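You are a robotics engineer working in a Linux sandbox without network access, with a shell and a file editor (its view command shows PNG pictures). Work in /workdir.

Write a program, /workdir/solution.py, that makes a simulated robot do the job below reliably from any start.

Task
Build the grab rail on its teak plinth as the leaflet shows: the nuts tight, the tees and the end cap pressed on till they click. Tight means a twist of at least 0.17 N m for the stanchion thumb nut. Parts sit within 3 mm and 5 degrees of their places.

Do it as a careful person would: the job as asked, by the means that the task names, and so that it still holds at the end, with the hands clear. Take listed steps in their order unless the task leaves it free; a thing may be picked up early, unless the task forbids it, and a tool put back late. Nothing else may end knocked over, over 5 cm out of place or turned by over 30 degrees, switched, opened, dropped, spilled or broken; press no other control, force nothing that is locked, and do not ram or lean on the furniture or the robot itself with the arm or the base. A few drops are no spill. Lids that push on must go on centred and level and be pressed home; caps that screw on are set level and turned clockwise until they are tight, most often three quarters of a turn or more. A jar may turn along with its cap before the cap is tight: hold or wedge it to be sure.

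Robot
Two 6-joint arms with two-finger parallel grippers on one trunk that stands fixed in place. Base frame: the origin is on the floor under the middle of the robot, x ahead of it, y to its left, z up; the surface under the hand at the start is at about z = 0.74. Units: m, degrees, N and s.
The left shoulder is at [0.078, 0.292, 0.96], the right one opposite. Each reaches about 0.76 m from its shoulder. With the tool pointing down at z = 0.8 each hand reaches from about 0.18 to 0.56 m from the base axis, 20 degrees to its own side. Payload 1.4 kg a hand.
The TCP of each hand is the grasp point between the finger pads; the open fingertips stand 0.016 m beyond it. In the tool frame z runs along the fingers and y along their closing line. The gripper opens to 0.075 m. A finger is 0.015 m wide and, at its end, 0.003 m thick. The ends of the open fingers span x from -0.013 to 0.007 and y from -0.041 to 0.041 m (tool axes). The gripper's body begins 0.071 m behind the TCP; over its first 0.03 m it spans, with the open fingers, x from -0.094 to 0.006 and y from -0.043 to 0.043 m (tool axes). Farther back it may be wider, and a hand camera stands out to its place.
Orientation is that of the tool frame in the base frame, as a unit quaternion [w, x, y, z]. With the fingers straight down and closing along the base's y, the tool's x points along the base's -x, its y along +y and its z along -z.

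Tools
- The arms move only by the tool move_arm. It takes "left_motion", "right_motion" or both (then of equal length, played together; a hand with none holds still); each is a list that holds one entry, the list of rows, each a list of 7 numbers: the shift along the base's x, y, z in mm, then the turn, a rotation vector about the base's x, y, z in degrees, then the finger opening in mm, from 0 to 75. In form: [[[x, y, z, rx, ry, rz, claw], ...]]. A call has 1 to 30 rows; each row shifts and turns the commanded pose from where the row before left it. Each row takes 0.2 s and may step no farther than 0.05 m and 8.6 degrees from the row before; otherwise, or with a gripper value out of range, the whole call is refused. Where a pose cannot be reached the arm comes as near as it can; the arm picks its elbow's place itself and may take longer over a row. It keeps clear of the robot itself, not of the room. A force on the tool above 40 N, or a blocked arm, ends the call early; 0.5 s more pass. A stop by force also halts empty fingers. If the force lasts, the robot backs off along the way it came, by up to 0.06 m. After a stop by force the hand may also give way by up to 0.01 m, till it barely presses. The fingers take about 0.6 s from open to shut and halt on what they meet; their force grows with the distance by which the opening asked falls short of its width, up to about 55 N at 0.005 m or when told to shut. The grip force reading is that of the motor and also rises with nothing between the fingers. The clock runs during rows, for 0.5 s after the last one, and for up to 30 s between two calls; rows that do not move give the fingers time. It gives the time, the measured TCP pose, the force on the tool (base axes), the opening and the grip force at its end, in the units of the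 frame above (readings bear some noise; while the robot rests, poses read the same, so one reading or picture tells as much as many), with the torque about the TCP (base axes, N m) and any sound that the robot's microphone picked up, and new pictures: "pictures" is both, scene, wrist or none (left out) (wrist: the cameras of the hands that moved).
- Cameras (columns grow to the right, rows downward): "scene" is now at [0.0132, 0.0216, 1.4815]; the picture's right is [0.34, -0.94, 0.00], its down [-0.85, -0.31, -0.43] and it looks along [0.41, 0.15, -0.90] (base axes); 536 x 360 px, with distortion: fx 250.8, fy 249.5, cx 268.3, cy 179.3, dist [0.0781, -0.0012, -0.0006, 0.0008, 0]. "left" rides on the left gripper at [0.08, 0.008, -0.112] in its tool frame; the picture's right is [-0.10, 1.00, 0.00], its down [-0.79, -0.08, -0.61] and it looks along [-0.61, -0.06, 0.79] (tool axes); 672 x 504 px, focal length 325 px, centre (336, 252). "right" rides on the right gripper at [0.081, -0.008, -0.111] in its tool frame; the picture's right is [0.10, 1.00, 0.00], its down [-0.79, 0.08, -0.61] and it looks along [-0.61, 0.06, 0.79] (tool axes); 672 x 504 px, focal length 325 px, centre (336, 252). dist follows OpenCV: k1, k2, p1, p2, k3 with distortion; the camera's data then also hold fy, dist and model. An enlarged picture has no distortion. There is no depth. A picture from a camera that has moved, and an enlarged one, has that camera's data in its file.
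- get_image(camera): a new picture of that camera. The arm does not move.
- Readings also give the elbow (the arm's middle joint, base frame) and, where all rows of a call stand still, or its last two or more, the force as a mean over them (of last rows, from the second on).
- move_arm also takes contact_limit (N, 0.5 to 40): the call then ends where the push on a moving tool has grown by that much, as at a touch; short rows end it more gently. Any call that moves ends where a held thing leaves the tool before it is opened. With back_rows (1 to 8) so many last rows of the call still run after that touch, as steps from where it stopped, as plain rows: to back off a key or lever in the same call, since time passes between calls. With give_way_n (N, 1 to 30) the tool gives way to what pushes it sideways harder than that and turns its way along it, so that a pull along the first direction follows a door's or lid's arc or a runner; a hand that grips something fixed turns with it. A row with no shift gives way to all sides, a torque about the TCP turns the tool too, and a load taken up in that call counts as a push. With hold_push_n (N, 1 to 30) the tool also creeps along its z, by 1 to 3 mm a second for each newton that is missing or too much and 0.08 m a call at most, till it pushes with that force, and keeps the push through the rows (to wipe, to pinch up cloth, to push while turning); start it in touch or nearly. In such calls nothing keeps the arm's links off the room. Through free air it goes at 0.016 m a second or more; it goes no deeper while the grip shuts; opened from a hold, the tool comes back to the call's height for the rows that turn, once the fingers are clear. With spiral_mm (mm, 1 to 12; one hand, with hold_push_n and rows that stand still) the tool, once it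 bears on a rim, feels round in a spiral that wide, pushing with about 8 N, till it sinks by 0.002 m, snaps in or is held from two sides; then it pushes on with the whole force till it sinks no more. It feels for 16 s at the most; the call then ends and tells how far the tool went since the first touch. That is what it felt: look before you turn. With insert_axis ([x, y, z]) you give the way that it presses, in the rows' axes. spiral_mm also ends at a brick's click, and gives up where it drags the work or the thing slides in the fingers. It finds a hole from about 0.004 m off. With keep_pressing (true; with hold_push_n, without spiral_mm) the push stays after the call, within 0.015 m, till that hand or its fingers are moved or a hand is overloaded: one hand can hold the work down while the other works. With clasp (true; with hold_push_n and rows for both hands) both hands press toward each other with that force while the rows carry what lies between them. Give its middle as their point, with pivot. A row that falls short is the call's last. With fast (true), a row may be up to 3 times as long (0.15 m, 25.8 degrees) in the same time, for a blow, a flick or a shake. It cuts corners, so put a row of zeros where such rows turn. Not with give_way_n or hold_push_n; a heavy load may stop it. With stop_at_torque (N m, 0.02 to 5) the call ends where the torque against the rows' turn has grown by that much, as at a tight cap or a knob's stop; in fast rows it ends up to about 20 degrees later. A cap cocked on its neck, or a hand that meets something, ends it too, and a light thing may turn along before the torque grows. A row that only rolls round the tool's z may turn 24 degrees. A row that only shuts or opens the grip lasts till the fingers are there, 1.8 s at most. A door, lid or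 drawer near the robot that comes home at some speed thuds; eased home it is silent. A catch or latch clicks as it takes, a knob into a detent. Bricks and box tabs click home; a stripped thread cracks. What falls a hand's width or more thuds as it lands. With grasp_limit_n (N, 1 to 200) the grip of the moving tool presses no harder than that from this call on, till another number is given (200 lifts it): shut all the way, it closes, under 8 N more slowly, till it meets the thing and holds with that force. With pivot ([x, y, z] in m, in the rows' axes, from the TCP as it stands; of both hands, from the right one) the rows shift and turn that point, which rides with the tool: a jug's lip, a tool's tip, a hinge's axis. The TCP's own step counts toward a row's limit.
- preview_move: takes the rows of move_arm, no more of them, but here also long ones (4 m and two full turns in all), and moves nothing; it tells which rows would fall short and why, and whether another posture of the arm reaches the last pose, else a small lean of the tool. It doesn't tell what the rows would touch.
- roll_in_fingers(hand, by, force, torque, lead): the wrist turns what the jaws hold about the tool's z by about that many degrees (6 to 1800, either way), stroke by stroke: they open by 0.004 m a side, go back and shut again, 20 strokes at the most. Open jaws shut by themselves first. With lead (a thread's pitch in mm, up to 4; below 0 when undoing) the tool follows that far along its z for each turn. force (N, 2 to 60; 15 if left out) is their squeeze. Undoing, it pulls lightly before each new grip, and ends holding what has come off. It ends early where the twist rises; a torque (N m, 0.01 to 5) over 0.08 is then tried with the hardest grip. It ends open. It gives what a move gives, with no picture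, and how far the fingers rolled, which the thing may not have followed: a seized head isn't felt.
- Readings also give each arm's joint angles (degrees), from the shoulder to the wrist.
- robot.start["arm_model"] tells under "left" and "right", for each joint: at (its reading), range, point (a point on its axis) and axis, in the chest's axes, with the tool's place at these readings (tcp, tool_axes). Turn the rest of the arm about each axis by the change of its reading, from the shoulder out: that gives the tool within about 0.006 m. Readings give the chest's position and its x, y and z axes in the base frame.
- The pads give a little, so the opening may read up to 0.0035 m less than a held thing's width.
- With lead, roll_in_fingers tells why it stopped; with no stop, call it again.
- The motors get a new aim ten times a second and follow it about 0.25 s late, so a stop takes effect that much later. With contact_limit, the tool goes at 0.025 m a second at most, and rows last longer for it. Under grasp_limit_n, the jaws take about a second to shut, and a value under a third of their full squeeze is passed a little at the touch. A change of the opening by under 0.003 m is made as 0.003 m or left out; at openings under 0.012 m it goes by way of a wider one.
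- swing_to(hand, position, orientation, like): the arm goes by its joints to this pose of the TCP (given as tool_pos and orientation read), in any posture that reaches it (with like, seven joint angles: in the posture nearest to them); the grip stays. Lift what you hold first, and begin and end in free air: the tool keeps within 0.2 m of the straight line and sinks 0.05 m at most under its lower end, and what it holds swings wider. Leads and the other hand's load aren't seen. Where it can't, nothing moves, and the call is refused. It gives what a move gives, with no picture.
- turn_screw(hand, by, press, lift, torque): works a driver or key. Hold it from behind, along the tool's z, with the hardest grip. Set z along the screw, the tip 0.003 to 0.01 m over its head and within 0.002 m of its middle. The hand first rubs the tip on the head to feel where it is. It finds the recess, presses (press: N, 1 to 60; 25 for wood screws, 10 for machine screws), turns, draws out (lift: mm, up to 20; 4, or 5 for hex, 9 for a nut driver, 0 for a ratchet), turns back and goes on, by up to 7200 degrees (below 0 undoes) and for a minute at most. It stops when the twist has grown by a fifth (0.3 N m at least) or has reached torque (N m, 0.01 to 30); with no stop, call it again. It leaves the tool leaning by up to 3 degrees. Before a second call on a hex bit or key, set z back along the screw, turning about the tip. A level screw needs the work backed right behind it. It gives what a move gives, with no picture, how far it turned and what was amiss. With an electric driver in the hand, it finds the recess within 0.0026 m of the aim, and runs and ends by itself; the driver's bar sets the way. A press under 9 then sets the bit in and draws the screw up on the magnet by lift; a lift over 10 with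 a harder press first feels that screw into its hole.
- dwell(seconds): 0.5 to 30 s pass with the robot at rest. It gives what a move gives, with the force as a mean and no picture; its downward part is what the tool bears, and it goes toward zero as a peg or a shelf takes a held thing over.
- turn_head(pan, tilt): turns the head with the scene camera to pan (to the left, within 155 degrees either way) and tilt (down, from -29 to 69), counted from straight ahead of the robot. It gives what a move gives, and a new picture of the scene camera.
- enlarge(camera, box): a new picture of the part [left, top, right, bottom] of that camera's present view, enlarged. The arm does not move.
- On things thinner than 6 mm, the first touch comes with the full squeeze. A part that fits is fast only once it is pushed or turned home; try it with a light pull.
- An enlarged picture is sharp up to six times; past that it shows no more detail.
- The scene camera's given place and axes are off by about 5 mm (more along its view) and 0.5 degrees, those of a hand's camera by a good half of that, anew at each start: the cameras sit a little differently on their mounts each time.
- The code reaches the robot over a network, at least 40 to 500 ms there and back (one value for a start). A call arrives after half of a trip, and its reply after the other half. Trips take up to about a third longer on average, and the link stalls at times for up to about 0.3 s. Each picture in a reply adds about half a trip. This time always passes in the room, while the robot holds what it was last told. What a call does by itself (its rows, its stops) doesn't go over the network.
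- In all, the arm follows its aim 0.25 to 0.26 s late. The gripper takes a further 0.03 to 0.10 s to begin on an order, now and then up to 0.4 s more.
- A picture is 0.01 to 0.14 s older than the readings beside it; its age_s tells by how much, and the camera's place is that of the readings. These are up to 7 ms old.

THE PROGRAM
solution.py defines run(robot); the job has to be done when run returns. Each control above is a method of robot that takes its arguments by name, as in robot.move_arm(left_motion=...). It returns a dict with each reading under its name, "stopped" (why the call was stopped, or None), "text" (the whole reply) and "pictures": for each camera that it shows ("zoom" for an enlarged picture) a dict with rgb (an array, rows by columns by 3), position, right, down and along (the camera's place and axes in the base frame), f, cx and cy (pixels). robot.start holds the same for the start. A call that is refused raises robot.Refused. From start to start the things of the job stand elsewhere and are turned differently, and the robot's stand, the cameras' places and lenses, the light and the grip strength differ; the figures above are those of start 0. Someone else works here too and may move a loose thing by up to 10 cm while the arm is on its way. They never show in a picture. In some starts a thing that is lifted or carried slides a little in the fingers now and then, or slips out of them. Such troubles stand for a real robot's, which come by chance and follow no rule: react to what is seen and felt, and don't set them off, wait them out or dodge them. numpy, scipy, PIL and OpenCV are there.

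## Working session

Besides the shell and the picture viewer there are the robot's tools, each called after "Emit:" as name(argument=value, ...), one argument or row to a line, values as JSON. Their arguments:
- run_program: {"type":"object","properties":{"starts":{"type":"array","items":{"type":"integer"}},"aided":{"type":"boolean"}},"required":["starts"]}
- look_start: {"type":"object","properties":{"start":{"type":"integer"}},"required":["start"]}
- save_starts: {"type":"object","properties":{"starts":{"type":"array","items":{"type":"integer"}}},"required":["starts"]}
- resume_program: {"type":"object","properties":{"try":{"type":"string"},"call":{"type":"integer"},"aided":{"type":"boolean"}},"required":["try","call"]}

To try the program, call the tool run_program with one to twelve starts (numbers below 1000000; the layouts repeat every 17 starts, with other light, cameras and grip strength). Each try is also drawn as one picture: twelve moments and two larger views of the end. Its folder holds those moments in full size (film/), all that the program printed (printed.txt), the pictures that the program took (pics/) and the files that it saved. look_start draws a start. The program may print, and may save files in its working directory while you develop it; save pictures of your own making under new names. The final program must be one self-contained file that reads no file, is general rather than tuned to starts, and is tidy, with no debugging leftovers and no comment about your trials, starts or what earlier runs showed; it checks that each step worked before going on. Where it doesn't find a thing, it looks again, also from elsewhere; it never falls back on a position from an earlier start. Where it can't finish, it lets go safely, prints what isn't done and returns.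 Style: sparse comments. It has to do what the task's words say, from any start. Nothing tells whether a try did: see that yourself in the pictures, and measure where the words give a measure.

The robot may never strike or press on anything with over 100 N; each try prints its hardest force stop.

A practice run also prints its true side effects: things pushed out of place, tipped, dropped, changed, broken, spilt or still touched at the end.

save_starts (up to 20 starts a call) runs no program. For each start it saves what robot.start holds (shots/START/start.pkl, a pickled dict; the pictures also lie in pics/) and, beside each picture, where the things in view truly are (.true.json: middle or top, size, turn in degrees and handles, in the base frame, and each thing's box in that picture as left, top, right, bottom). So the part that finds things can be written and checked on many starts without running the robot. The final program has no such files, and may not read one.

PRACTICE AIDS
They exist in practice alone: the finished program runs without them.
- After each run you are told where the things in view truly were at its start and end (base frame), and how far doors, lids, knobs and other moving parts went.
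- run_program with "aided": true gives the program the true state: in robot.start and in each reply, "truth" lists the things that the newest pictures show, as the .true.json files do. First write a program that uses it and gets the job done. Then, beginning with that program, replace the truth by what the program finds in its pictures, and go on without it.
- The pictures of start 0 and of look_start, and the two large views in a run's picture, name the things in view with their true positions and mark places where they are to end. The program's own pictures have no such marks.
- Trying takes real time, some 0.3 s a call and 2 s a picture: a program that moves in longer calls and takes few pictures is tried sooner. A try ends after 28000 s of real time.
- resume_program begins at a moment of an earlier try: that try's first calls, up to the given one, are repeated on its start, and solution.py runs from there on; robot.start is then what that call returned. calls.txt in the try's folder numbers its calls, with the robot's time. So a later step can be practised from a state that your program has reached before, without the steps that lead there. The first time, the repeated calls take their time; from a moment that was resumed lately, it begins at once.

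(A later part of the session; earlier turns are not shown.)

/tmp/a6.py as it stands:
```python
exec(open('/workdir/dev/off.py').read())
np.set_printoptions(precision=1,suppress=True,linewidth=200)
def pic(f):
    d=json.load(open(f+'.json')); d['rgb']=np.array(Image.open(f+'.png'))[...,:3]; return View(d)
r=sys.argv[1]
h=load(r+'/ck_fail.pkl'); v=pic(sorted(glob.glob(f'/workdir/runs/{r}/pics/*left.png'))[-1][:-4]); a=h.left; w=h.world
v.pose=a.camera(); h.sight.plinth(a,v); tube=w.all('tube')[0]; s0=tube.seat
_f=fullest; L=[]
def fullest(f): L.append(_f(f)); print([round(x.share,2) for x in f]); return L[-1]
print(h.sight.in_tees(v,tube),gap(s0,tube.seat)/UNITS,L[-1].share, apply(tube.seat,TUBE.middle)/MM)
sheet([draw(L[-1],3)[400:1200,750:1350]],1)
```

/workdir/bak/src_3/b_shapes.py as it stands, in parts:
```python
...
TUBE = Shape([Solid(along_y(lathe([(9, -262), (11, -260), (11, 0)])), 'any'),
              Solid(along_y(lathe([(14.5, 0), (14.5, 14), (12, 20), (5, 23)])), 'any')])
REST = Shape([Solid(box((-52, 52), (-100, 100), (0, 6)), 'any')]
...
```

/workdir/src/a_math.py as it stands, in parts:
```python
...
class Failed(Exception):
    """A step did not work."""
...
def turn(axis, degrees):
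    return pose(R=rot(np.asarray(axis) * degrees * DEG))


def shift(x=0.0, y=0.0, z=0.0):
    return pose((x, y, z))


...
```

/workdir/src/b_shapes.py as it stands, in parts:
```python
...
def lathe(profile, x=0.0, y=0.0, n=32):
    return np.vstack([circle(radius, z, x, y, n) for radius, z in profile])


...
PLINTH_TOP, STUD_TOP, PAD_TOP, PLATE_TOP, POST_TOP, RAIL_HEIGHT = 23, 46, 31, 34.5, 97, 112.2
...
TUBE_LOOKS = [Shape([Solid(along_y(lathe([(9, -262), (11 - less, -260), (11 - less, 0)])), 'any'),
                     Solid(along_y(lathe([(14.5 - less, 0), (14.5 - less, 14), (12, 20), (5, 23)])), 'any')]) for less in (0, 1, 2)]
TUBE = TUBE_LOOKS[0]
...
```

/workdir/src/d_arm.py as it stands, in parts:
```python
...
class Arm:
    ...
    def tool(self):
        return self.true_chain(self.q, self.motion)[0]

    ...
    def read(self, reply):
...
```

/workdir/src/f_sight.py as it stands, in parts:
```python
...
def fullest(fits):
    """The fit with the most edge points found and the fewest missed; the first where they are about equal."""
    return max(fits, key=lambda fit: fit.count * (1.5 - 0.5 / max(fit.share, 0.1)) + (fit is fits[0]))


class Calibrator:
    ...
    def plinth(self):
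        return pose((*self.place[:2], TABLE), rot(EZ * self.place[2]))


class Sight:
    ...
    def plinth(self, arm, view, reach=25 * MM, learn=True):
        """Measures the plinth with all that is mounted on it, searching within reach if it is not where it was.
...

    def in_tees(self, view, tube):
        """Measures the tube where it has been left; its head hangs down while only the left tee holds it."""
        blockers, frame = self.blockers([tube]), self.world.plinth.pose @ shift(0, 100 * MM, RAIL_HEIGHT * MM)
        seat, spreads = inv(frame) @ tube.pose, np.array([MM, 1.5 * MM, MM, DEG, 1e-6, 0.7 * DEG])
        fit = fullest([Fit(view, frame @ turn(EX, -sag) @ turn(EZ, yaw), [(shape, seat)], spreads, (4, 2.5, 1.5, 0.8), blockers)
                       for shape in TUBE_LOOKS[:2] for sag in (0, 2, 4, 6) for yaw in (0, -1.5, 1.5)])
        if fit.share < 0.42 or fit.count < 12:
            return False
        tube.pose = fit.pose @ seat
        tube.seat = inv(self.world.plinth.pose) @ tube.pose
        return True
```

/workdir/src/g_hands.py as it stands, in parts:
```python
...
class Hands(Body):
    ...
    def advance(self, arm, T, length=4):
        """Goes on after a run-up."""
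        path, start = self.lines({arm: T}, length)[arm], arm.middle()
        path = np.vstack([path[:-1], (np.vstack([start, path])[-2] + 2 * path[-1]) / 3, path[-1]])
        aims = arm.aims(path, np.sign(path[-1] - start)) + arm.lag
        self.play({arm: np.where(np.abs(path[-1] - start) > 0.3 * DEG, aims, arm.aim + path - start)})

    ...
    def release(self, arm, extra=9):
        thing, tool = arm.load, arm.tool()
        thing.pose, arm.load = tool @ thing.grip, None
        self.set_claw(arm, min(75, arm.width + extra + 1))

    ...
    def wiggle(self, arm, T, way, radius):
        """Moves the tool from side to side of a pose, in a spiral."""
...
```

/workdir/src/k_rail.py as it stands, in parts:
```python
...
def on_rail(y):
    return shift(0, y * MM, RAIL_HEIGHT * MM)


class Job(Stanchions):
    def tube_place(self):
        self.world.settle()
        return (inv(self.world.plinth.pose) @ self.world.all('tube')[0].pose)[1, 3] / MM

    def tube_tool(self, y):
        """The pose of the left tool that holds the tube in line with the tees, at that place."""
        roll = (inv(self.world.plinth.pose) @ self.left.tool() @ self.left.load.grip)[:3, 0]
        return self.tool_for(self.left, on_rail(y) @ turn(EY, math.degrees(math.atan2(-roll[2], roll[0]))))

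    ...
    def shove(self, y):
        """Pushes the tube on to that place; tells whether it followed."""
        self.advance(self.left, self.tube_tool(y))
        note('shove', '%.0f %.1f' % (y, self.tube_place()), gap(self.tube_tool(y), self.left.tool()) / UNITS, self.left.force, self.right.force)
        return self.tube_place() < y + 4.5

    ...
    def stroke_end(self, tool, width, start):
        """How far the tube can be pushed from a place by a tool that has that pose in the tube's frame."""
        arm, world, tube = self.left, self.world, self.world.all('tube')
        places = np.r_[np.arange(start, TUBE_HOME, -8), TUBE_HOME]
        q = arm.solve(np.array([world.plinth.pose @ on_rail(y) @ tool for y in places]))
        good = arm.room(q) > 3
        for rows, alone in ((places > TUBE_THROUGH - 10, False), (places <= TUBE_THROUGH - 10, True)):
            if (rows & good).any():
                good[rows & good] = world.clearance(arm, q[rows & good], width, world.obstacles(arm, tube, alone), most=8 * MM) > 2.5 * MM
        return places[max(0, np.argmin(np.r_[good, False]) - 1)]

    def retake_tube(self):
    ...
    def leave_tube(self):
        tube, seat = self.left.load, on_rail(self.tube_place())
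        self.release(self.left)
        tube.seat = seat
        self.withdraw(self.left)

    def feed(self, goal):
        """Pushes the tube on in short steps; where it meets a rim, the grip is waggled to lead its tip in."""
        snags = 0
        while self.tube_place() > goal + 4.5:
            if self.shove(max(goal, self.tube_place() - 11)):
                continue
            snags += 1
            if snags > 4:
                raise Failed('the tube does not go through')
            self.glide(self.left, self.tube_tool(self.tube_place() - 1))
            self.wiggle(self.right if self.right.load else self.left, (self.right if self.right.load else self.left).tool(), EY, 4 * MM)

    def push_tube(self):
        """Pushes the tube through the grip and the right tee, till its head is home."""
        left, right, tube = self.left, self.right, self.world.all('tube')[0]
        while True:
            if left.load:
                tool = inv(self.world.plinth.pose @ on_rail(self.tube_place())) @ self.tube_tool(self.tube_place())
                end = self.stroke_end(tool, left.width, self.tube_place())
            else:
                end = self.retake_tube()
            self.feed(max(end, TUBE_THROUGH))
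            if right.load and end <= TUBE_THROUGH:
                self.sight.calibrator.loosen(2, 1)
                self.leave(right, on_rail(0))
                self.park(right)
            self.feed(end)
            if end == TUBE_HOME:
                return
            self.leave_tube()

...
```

Emit:
resume_program(
  try="041_start1",
  call=679,
  aided=true,
)

```text
start 1: the program crashed; ended at 1519 s after 25 calls; force stops 0; side effects: wj rail is still touched; wj grip is still touched; picture: runs/042_start1/film.png
truly, at the start (base frame, m): teak plinth middle [0.355, 0.025, 0.763], turned -90.0 degrees; stanchion pad middle [0.345, 0.222, 0.744], turned -91.0 degrees; rail stanchion middle [0.341, 0.292, 0.773], turned -84.0 degrees; stanchion pad middle [0.324, -0.204, 0.744], turned -103.0 degrees; rail stanchion middle [0.338, -0.282, 0.773], turned -93.0 degrees; leather grip middle [0.532, 0.015, 0.769], turned 176.0 degrees; grab rail tube middle [0.475, 0.027, 0.764], turned 176.0 degrees; tee fitting middle [0.57, 0.338, 0.755], turned 41.0 degrees; tee fitting middle [0.445, -0.162, 0.755], turned -105.0 degrees; stanchion thumb nut middle [0.445, 0.344, 0.747], turned -58.0 degrees; stanchion thumb nut middle [0.653, 0.214, 0.747], turned -174.0 degrees; stanchion thumb nut middle [0.565, -0.311, 0.747], turned 158.0 degrees; stanchion thumb nut middle [0.548, -0.124, 0.747], turned -65.0 degrees; rail end cap middle [0.442, -0.264, 0.753], turned 65.0 degrees; tube rest middle [0.504, 0.017, 0.755], turned -94.0 degrees; teal vinyl pleat middle [0.29, -0.418, 0.756], turned 0.0 degrees
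truly, at the end (base frame, m): teak plinth middle [0.355, 0.025, 0.763], turned -90.0 degrees; stanchion pad middle [0.354, 0.125, 0.767], turned -90.0 degrees; rail stanchion middle [0.354, 0.125, 0.804], turned -90.0 degrees; stanchion pad middle [0.354, -0.074, 0.767], turned -90.0 degrees; rail stanchion middle [0.354, -0.074, 0.804], turned -90.0 degrees; leather grip middle [0.356, 0.028, 0.854], turned 0.0 degrees; grab rail tube middle [0.354, 0.203, 0.848], turned -10.0 degrees; tee fitting middle [0.355, 0.125, 0.842], turned 89.0 degrees; stanchion thumb nut middle [0.305, 0.125, 0.782], turned 137.0 degrees; stanchion thumb nut middle [0.305, -0.075, 0.782], turned -77.0 degrees; tube rest middle [0.503, 0.016, 0.755], turned -94.0 degrees; grab rail leaflet middle [0.693, -0.063, 0.873], turned -90.0 degrees
Traceback (most recent call last):
  File "solution.py", line 9, in run
    staged(h,[('tube',h.push_tube),('cap',h.set_cap),('end',z)])
    ~~~~~~^^^^^^^^^^^^^^^^^^^^^^^^^^^^^^^^^^^^^^^^^^^^^^^^^^^^^^
  File "/workdir/dev/harness.py", line 104, in staged
    for name,f in steps: f(); checkpoint(h,name)
                         ~^^
  File "/workdir/src/k_rail.py", line 153, in push_tube
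    self.feed(max(end, TUBE_THROUGH))
    ~~~~~~~~~^^^^^^^^^^^^^^^^^^^^^^^^
  File "/workdir/src/k_rail.py", line 140, in feed
    raise Failed('the tube does not go through')
<run_path>.Failed: the tube does not go through
```

```bash
cd /workdir; cat runs/042_start1/notes.txt | cut -c1-190
```

```text
[680 1454s] shove 343 342.1 [-1.5 -1.3 -0.1 -0.1  0.  -0.1] [-2.8  1.8 -1.2] [ 0.7 -0.6  1. ]
[681 1456s] shove 331 331.3 [-0.7  0.2  0.2  0.2 -0.  -0.3] [-2.2  2.1 -2.2] [ 0.1 -0.5  0.7]
[682 1458s] shove 322 324.4 [-0.7  2.   0.3  0.6 -0.  -0.2] [-4.7  3.2 -2. ] [ 0.3 -0.6  1.9]
[684 1460s] retake [ 0.8 10.   2.9] [-0.3 -0.  -1. ] [-0.  1. -0.] 188.38595814892136
[691 1480s] shove 312 314.3 [ 0.4  2.1 -1.1  0.4 -0.  -0.4] [ 4.8  1.3 -2.2] [-0.3 -0.8  0.8]
[692 1482s] shove 303 308.2 [-1.1  4.8 -0.5  0.6  0.   0. ] [ 2.4  1.9 -1.6] [-0.8 -0.6  1.2]
[695 1491s] shove 298 303.4 [-0.5  5.   0.   0.8 -0.  -0.1] [-3.1  3.1 -0.4] [-2.6 -3.7  0.8]
[698 1500s] shove 294 301.4 [-1.5  7.3  1.1  1.3  0.   0. ] [-2.3  2.9 -1. ] [-1.4 -1.8  0.9]
[701 1510s] shove 292 298.5 [-1.7  6.2  1.5  1.1  0.   0.2] [-3.1  3.8  0. ] [-3.6 -3.1  1.4]
[704 1519s] shove 289 296.4 [-0.8  7.   1.1  1.5 -0.  -0.2] [-3.6  2.8  1.2] [-2.6 -4.5  1.7]
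[704 1519s] CHECKPOINT fail 704
```

```bash
cd /workdir; python3 - <<'E'
p='src/f_sight.py'; s=open(p).read()
a=s.index("    def in_tees(")
s=s[:a]+'''    def in_tees(self, view, tube):
        """Measures how far in the tube lies, and how it is turned in the left tee."""
        blockers, frame = self.blockers([tube]), self.world.plinth.pose @ shift(0, 100 * MM, RAIL_HEIGHT * MM)
        seat, spreads = inv(frame) @ tube.pose, np.array([MM, 2 * MM, 1e-6, 1e-6, 1e-6, 0.7 * DEG])
        fit = fullest([Fit(view, frame @ turn(EZ, yaw) @ shift(y=y * MM), [(shape, seat)], spreads, (3, 2, 1.2, 0.8), blockers)
                       for shape in TUBE_LOOKS for y in (0, -4, 4) for yaw in (0, -1.5, 1.5, -3, 3)])
        if fit.share < 0.42 or fit.count < 12:
            return False
        tube.pose = fit.pose @ seat
        tube.seat = inv(self.world.plinth.pose) @ tube.pose
        return True
'''
open(p,'w').write(s)
p='src/b_shapes.py'; s=open(p).read()
s=s.replace("lathe([(14.5 - less, 0), (14.5 - less, 14), (12, 20), (5, 23)])","lathe([(14.5, 0), (14.5, 14), (12, 20), (5, 23)])")
open(p,'w').write(s)
p='src/k_rail.py'; s=open(p).read()
s=s.replace("""        tube, seat = self.left.load, on_rail(self.tube_place())
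        self.release(self.left)
        tube.seat = seat
""","""        \"\"\"Lets go of the tube; while most of it is outside, it tips in the left tee.\"\"\"
        tube, place = self.left.load, self.tube_place()
        self.advance(self.left, self.tube_tool(place))
        self.release(self.left)
        tube.seat = on_rail(100) @ turn(EX, -np.interp(place, (235, 275, 320), (0, 1.5, 4.5))) @ shift(y=(place - 100) * MM)
""")
a=s.index("    def feed("); b=s.index("    def push_tube(")
s=s[:a]+'''    def feed(self, goal):
        """Pushes the tube on in short steps; where it meets a rim, the grip is waggled to lead its tip in."""
        snags, aim = 0, self.tube_place()
        while (place := self.tube_place()) > goal + 3:
            hard = aim < place - 12
            aim = max(aim - 11, place - 20, goal - max(0, place - aim))
            self.shove(aim)
            if hard and self.tube_place() > place - 2:
                snags, aim = snags + 1, place - 4
                if snags > 4:
                    raise Failed('the tube does not go through')
                self.shove(aim)
                arm = self.right if self.right.load else self.left
                self.wiggle(arm, arm.tool() if self.right.load else self.tube_tool(aim), EY, 5 * MM)

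'''+s[b:]
s=s.replace("""        return places[max(0, np.argmin(np.r_[good, False]) - 1)]
""","""        end = places[max(0, np.argmin(np.r_[good, False]) - 1)]
        return 322 if 240 < end < 322 < start - 15 else end
""")
open(p,'w').write(s)
E
python3 /tmp/a6.py 041_start1 >/dev/null; echo
```

```text
(no output)
```

Emit:
resume_program(
  try="041_start1",
  call=679,
  aided=true,
)

```text
start 1: the program crashed; ended at 1606 s after 67 calls; force stops 0; side effects: wj rail is still touched; picture: runs/043_start1/film.png
truly, at the start (base frame, m): teak plinth middle [0.355, 0.025, 0.763], turned -90.0 degrees; stanchion pad middle [0.345, 0.222, 0.744], turned -91.0 degrees; rail stanchion middle [0.341, 0.292, 0.773], turned -84.0 degrees; stanchion pad middle [0.324, -0.204, 0.744], turned -103.0 degrees; rail stanchion middle [0.338, -0.282, 0.773], turned -93.0 degrees; leather grip middle [0.532, 0.015, 0.769], turned 176.0 degrees; grab rail tube middle [0.475, 0.027, 0.764], turned 176.0 degrees; tee fitting middle [0.57, 0.338, 0.755], turned 41.0 degrees; tee fitting middle [0.445, -0.162, 0.755], turned -105.0 degrees; stanchion thumb nut middle [0.445, 0.344, 0.747], turned -58.0 degrees; stanchion thumb nut middle [0.653, 0.214, 0.747], turned -174.0 degrees; stanchion thumb nut middle [0.565, -0.311, 0.747], turned 158.0 degrees; stanchion thumb nut middle [0.548, -0.124, 0.747], turned -65.0 degrees; rail end cap middle [0.442, -0.264, 0.753], turned 65.0 degrees; tube rest middle [0.504, 0.017, 0.755], turned -94.0 degrees; teal vinyl pleat middle [0.29, -0.418, 0.756], turned 0.0 degrees
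truly, at the end (base frame, m): teak plinth middle [0.355, 0.025, 0.763], turned -90.0 degrees; stanchion pad middle [0.354, 0.124, 0.767], turned -90.0 degrees; rail stanchion middle [0.354, 0.125, 0.804], turned -90.0 degrees; stanchion pad middle [0.354, -0.074, 0.767], turned -90.0 degrees; rail stanchion middle [0.354, -0.074, 0.804], turned -90.0 degrees; leather grip middle [0.355, 0.023, 0.85], turned 0.0 degrees; grab rail tube middle [0.355, 0.028, 0.851], turned 0.0 degrees; tee fitting middle [0.354, 0.125, 0.842], turned 90.0 degrees; tee fitting middle [0.355, -0.074, 0.842], turned 91.0 degrees; stanchion thumb nut middle [0.405, 0.125, 0.782], turned -111.0 degrees; stanchion thumb nut middle [0.305, 0.125, 0.782], turned 137.0 degrees; stanchion thumb nut middle [0.405, -0.075, 0.782], turned -136.0 degrees; stanchion thumb nut middle [0.305, -0.075, 0.782], turned -76.0 degrees; rail end cap middle [0.442, -0.264, 0.753], turned 65.0 degrees; tube rest middle [0.503, 0.016, 0.755], turned -94.0 degrees; blue vinyl bolster middle [0.375, -0.418, 0.759], turned 0.0 degrees
Traceback (most recent call last):
  File "solution.py", line 9, in run
    staged(h,[('tube',h.push_tube),('cap',h.set_cap),('end',z)])
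    ~~~~~~^^^^^^^^^^^^^^^^^^^^^^^^^^^^^^^^^^^^^^^^^^^^^^^^^^^^^^
  File "/workdir/dev/harness.py", line 104, in staged
    for name,f in steps: f(); checkpoint(h,name)
                         ~^^
  File "/workdir/src/k_rail.py", line 164, in push_tube
    self.feed(end)
    ~~~~~~~~~^^^^^
  File "/workdir/src/k_rail.py", line 145, in feed
    raise Failed('the tube does not go through')
<run_path>.Failed: the tube does not go through
```

```bash
cd /workdir; cat runs/043_start1/notes.txt | cut -c1-190
```

```text
[680 1454s] shove 343 342.3 [-1.5 -1.1 -0.2 -0.1  0.  -0. ] [-3.1  2.2 -2.6] [0.1 0.4 1.7]
[681 1456s] shove 332 332.4 [-0.7  0.   0.3  0.2 -0.  -0.3] [-1.8  0.5 -1.6] [ 0.  -0.7  1.5]
[682 1457s] shove 322 323.9 [-0.9  1.5  0.3  0.5 -0.  -0.2] [-4.2  2.9 -1.3] [-0.4 -1.2  1.3]
[685 1462s] retake [ 0.8 10.   2.9] [-0.3 -0.  -1. ] [-0.  1. -0.] 187.16032374497377
[692 1481s] shove 311 311.7 [ 0.4  0.7 -2.4 -0.1  0.  -0.4] [-0.9  0.1 -2.6] [0.5 0.3 1.3]
[693 1483s] shove 300 301.1 [ 0.1  1.  -0.7 -0.   0.  -0.3] [-0.1  1.1 -4.4] [-0.2 -1.2  1.1]
[694 1485s] shove 289 290.8 [-0.1  1.7  0.3  0.   0.  -0.1] [ 0.6  0.6 -3. ] [-0.1  0.   0.8]
[695 1486s] shove 278 279.7 [-0.2  1.7  0.7  0.1  0.  -0.1] [ 0.1  1.5 -3. ] [ 0.5 -0.5  0.9]
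[696 1488s] shove 267 268.7 [-1.8  1.7 -0.1 -0.  -0.   0.2] [-6.4  2.2 -0.3] [ 0.3 -0.1  1.2]
[697 1490s] shove 256 258.2 [-0.6  2.2 -0.7 -0.1  0.  -0.2] [-4.2  2.4 -1.1] [ 0.5 -0.4  0.4]
[698 1492s] shove 245 246.4 [-0.8  1.4 -0.2  0.   0.  -0. ] [-3.3  2.  -1.2] [-0.6 -0.2  1.5]
[699 1494s] shove 234 236.1 [-1.3  2.1  0.3  0.2 -0.   0.1] [-3.9  2.1 -0.7] [-0.5 -0.7  0.5]
[700 1496s] shove 223 226.2 [-1.1  3.2  0.8  0.4 -0.  -0. ] [-2.   2.1 -0.8] [ 1.2 -0.9  0.1]
[701 1498s] shove 212 214.6 [-0.9  2.5  0.9  0.6 -0.  -0.1] [-2.2  2.5  0.6] [-0.4 -0.7  1. ]
[702 1500s] shove 201 204.7 [-0.6  3.6  1.2  0.7 -0.  -0.1] [-3.2  2.7  0.6] [0.2 0.  0.4]
[703 1502s] shove 190 193.1 [-0.5  3.1  1.3  0.8 -0.  -0.1] [-3.8  3.   0.2] [ 0.   0.3 -0.3]
[704 1503s] shove 184 187.5 [-0.1  3.4  0.9  0.7 -0.  -0.3] [-4.1  3.4  0.8] [ 0.2 -0.8  0.7]
[707 1507s] retake [ 2.1 11.   7.7] [-0.3  0.  -1. ] [-0. -1. -0.] 120.0
[714 1526s] shove 180 183.3 [-1.3  3.1 -0.2  0.2  0.   0.1] [-4.3  3.2  0.2] [ 0.9 -0.9  0.4]
[715 1528s] shove 169 172.0 [-1.2  2.8 -1.   0.8 -0.  -0.2] [-2.7  1.8  1.2] [ 0.5 -0.2  0.8]
[716 1530s] shove 159 162.8 [-1.2  3.6 -1.   1.  -0.  -0.2] [-3.6  2.1  1.3] [-0.6 -0.4  1.2]
[719 1533s] LEFT grip [ 0.1  0.1 -0.7 -0.5 -0.  -0. ]
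[721 1540s] shove 151 157.0 [-1.7  5.4 -0.3  1.  -0.  -0. ] [-2.3  2.9  0.6] [0.2 1.2 1.3]
[722 1543s] shove 140 145.3 [-1.2  4.7 -0.3  1.  -0.  -0.1] [-3.   2.2 -0.1] [0.5 1.4 2.8]
[723 1544s] shove 129 134.4 [-1.1  4.8 -0.3  1.1 -0.  -0.1] [-3.8  3.   0.5] [-0.1  0.8  2.3]
[724 1546s] shove 118 125.7 [-0.3  7.1 -0.2  1.1 -0.  -0.1] [-0.8  3.   1.6] [1.  1.8 2.4]
[725 1548s] shove 113 125.1 [-0.2 12.  -0.6  1.6 -0.  -0.4] [-3.8  6.3  1.9] [0.2 0.2 1.5]
[726 1550s] shove 108 124.9 [-1.1 16.8 -0.2  2.6 -0.  -0.5] [-2.8  8.8  2.9] [-0.3  0.1  1.3]
[727 1552s] shove 121 126.5 [-1.2  5.2 -0.5  1.5 -0.  -0.2] [1.5 1.  4. ] [0.6 1.7 2.5]
[729 1560s] shove 114 125.6 [-1.4 10.9 -0.1  1.7 -0.  -0.2] [-0.1  4.8  1.5] [1.5 0.  1.5]
[730 1562s] shove 109 124.9 [-1.2 15.6 -0.4  2.6 -0.  -0.5] [0.6 5.7 2. ] [0.7 1.  1.6]
[731 1564s] shove 105 124.4 [-1.5 19.1 -0.3  3.2 -0.  -0.7] [-2.3  8.1  2.7] [-0.2  1.2  1.6]
[732 1566s] shove 121 126.8 [-1.2  5.7 -0.4  1.7 -0.  -0.1] [1.9 0.1 2.5] [-0.2  1.1  1.1]
[734 1574s] shove 114 125.5 [-1.4 11.1 -0.1  1.8 -0.  -0.2] [-1.4  4.6  1.1] [1.  0.1 0.6]
[735 1576s] shove 109 125.0 [-1.4 16.  -0.2  2.4 -0.  -0.4] [-2.1  8.   1.8] [0.6 0.2 1.5]
[736 1578s] shove 105 124.5 [-1.5 19.  -0.1  3.1 -0.  -0.8] [-2.4  8.1  2.4] [0.8 0.4 2.3]
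[737 1579s] shove 121 126.9 [-1.1  5.7 -0.7  1.5 -0.   0. ] [1.8 0.3 2.4] [0.5 0.7 2.4]
[739 1588s] shove 114 125.3 [-1.3 10.8 -0.3  1.7 -0.  -0.2] [-0.6  4.9  0.8] [0.6 0.6 0.9]
[740 1590s] shove 109 124.8 [-1.2 15.5 -0.4  2.4 -0.  -0.5] [-4.2  6.7  1.9] [0.8 0.5 1.1]
[741 1592s] shove 105 124.3 [-1.5 19.  -0.2  3.3 -0.  -0.9] [-3.4  7.9  1.1] [-0.4  0.4  1.3]
[742 1593s] shove 121 126.9 [-1.   5.9 -0.6  1.8 -0.  -0.2] [2.4 0.8 3.8] [0.7 0.4 1.6]
[744 1602s] shove 114 125.4 [-1.7 10.9 -0.4  1.6 -0.  -0. ] [-3.2  5.9  0.7] [0.2 0.6 0.9]
[745 1604s] shove 109 124.9 [-1.5 15.7 -0.5  2.4 -0.  -0.5] [-4.3  7.7  0.7] [1.  1.6 0.5]
[746 1606s] shove 105 124.4 [-1.4 19.  -0.5  2.9 -0.  -0.9] [-3.3  7.6  0.5] [1.2 1.5 0.2]
[746 1606s] CHECKPOINT fail 746
```

```bash
cd /workdir && wc -l src/*.py dev/*.py && cat solution.py
```

```text
    85 src/a_math.py
   119 src/b_shapes.py
   206 src/c_vision.py
   239 src/d_arm.py
   193 src/e_world.py
   211 src/f_sight.py
   214 src/f_survey.py
   268 src/g_hands.py
   207 src/h_work.py
   171 src/j_job.py
   182 src/k_rail.py
    25 dev/an2.py
    15 dev/bl.py
    16 dev/cal1.py
    20 dev/cal2.py
    28 dev/cal3.py
    13 dev/fing.py
    40 dev/geo1.py
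    71 dev/geo2.py
   106 dev/harness.py
    28 dev/kin0.py
    12 dev/lay.py
    41 dev/off.py
    34 dev/p1.py
    28 dev/p2.py
    19 dev/p3.py
    19 dev/p4.py
    29 dev/p5.py
    15 dev/p6.py
    35 dev/p_survey.py
    29 dev/probe_base.py
     5 dev/rest.py
    21 dev/stair.py
     7 dev/sv.py
    56 dev/t_arm.py
    55 dev/t_arm2.py
    15 dev/t_ik.py
    22 dev/t_survey.py
    24 dev/util.py
    29 dev/v.py
    22 dev/win.py
    16 dev/win2.py
     7 dev/zo.py
    13 dev/zo2.py
  3010 total
import glob,traceback
for _f in sorted(glob.glob('/workdir/src/*.py'))+['/workdir/dev/harness.py']: exec(compile(open(_f).read(),_f,'exec'))
def run(robot):
    h=boot(robot,'041_start%s/ck_grip.pkl')
    def z():
        h.leave_tube(); h.left.busy=False
        for a in h.arms: h.park(a)
        h.robot.turn_head(pan=0,tilt=58)
    staged(h,[('tube',h.push_tube),('cap',h.set_cap),('end',z)])
```

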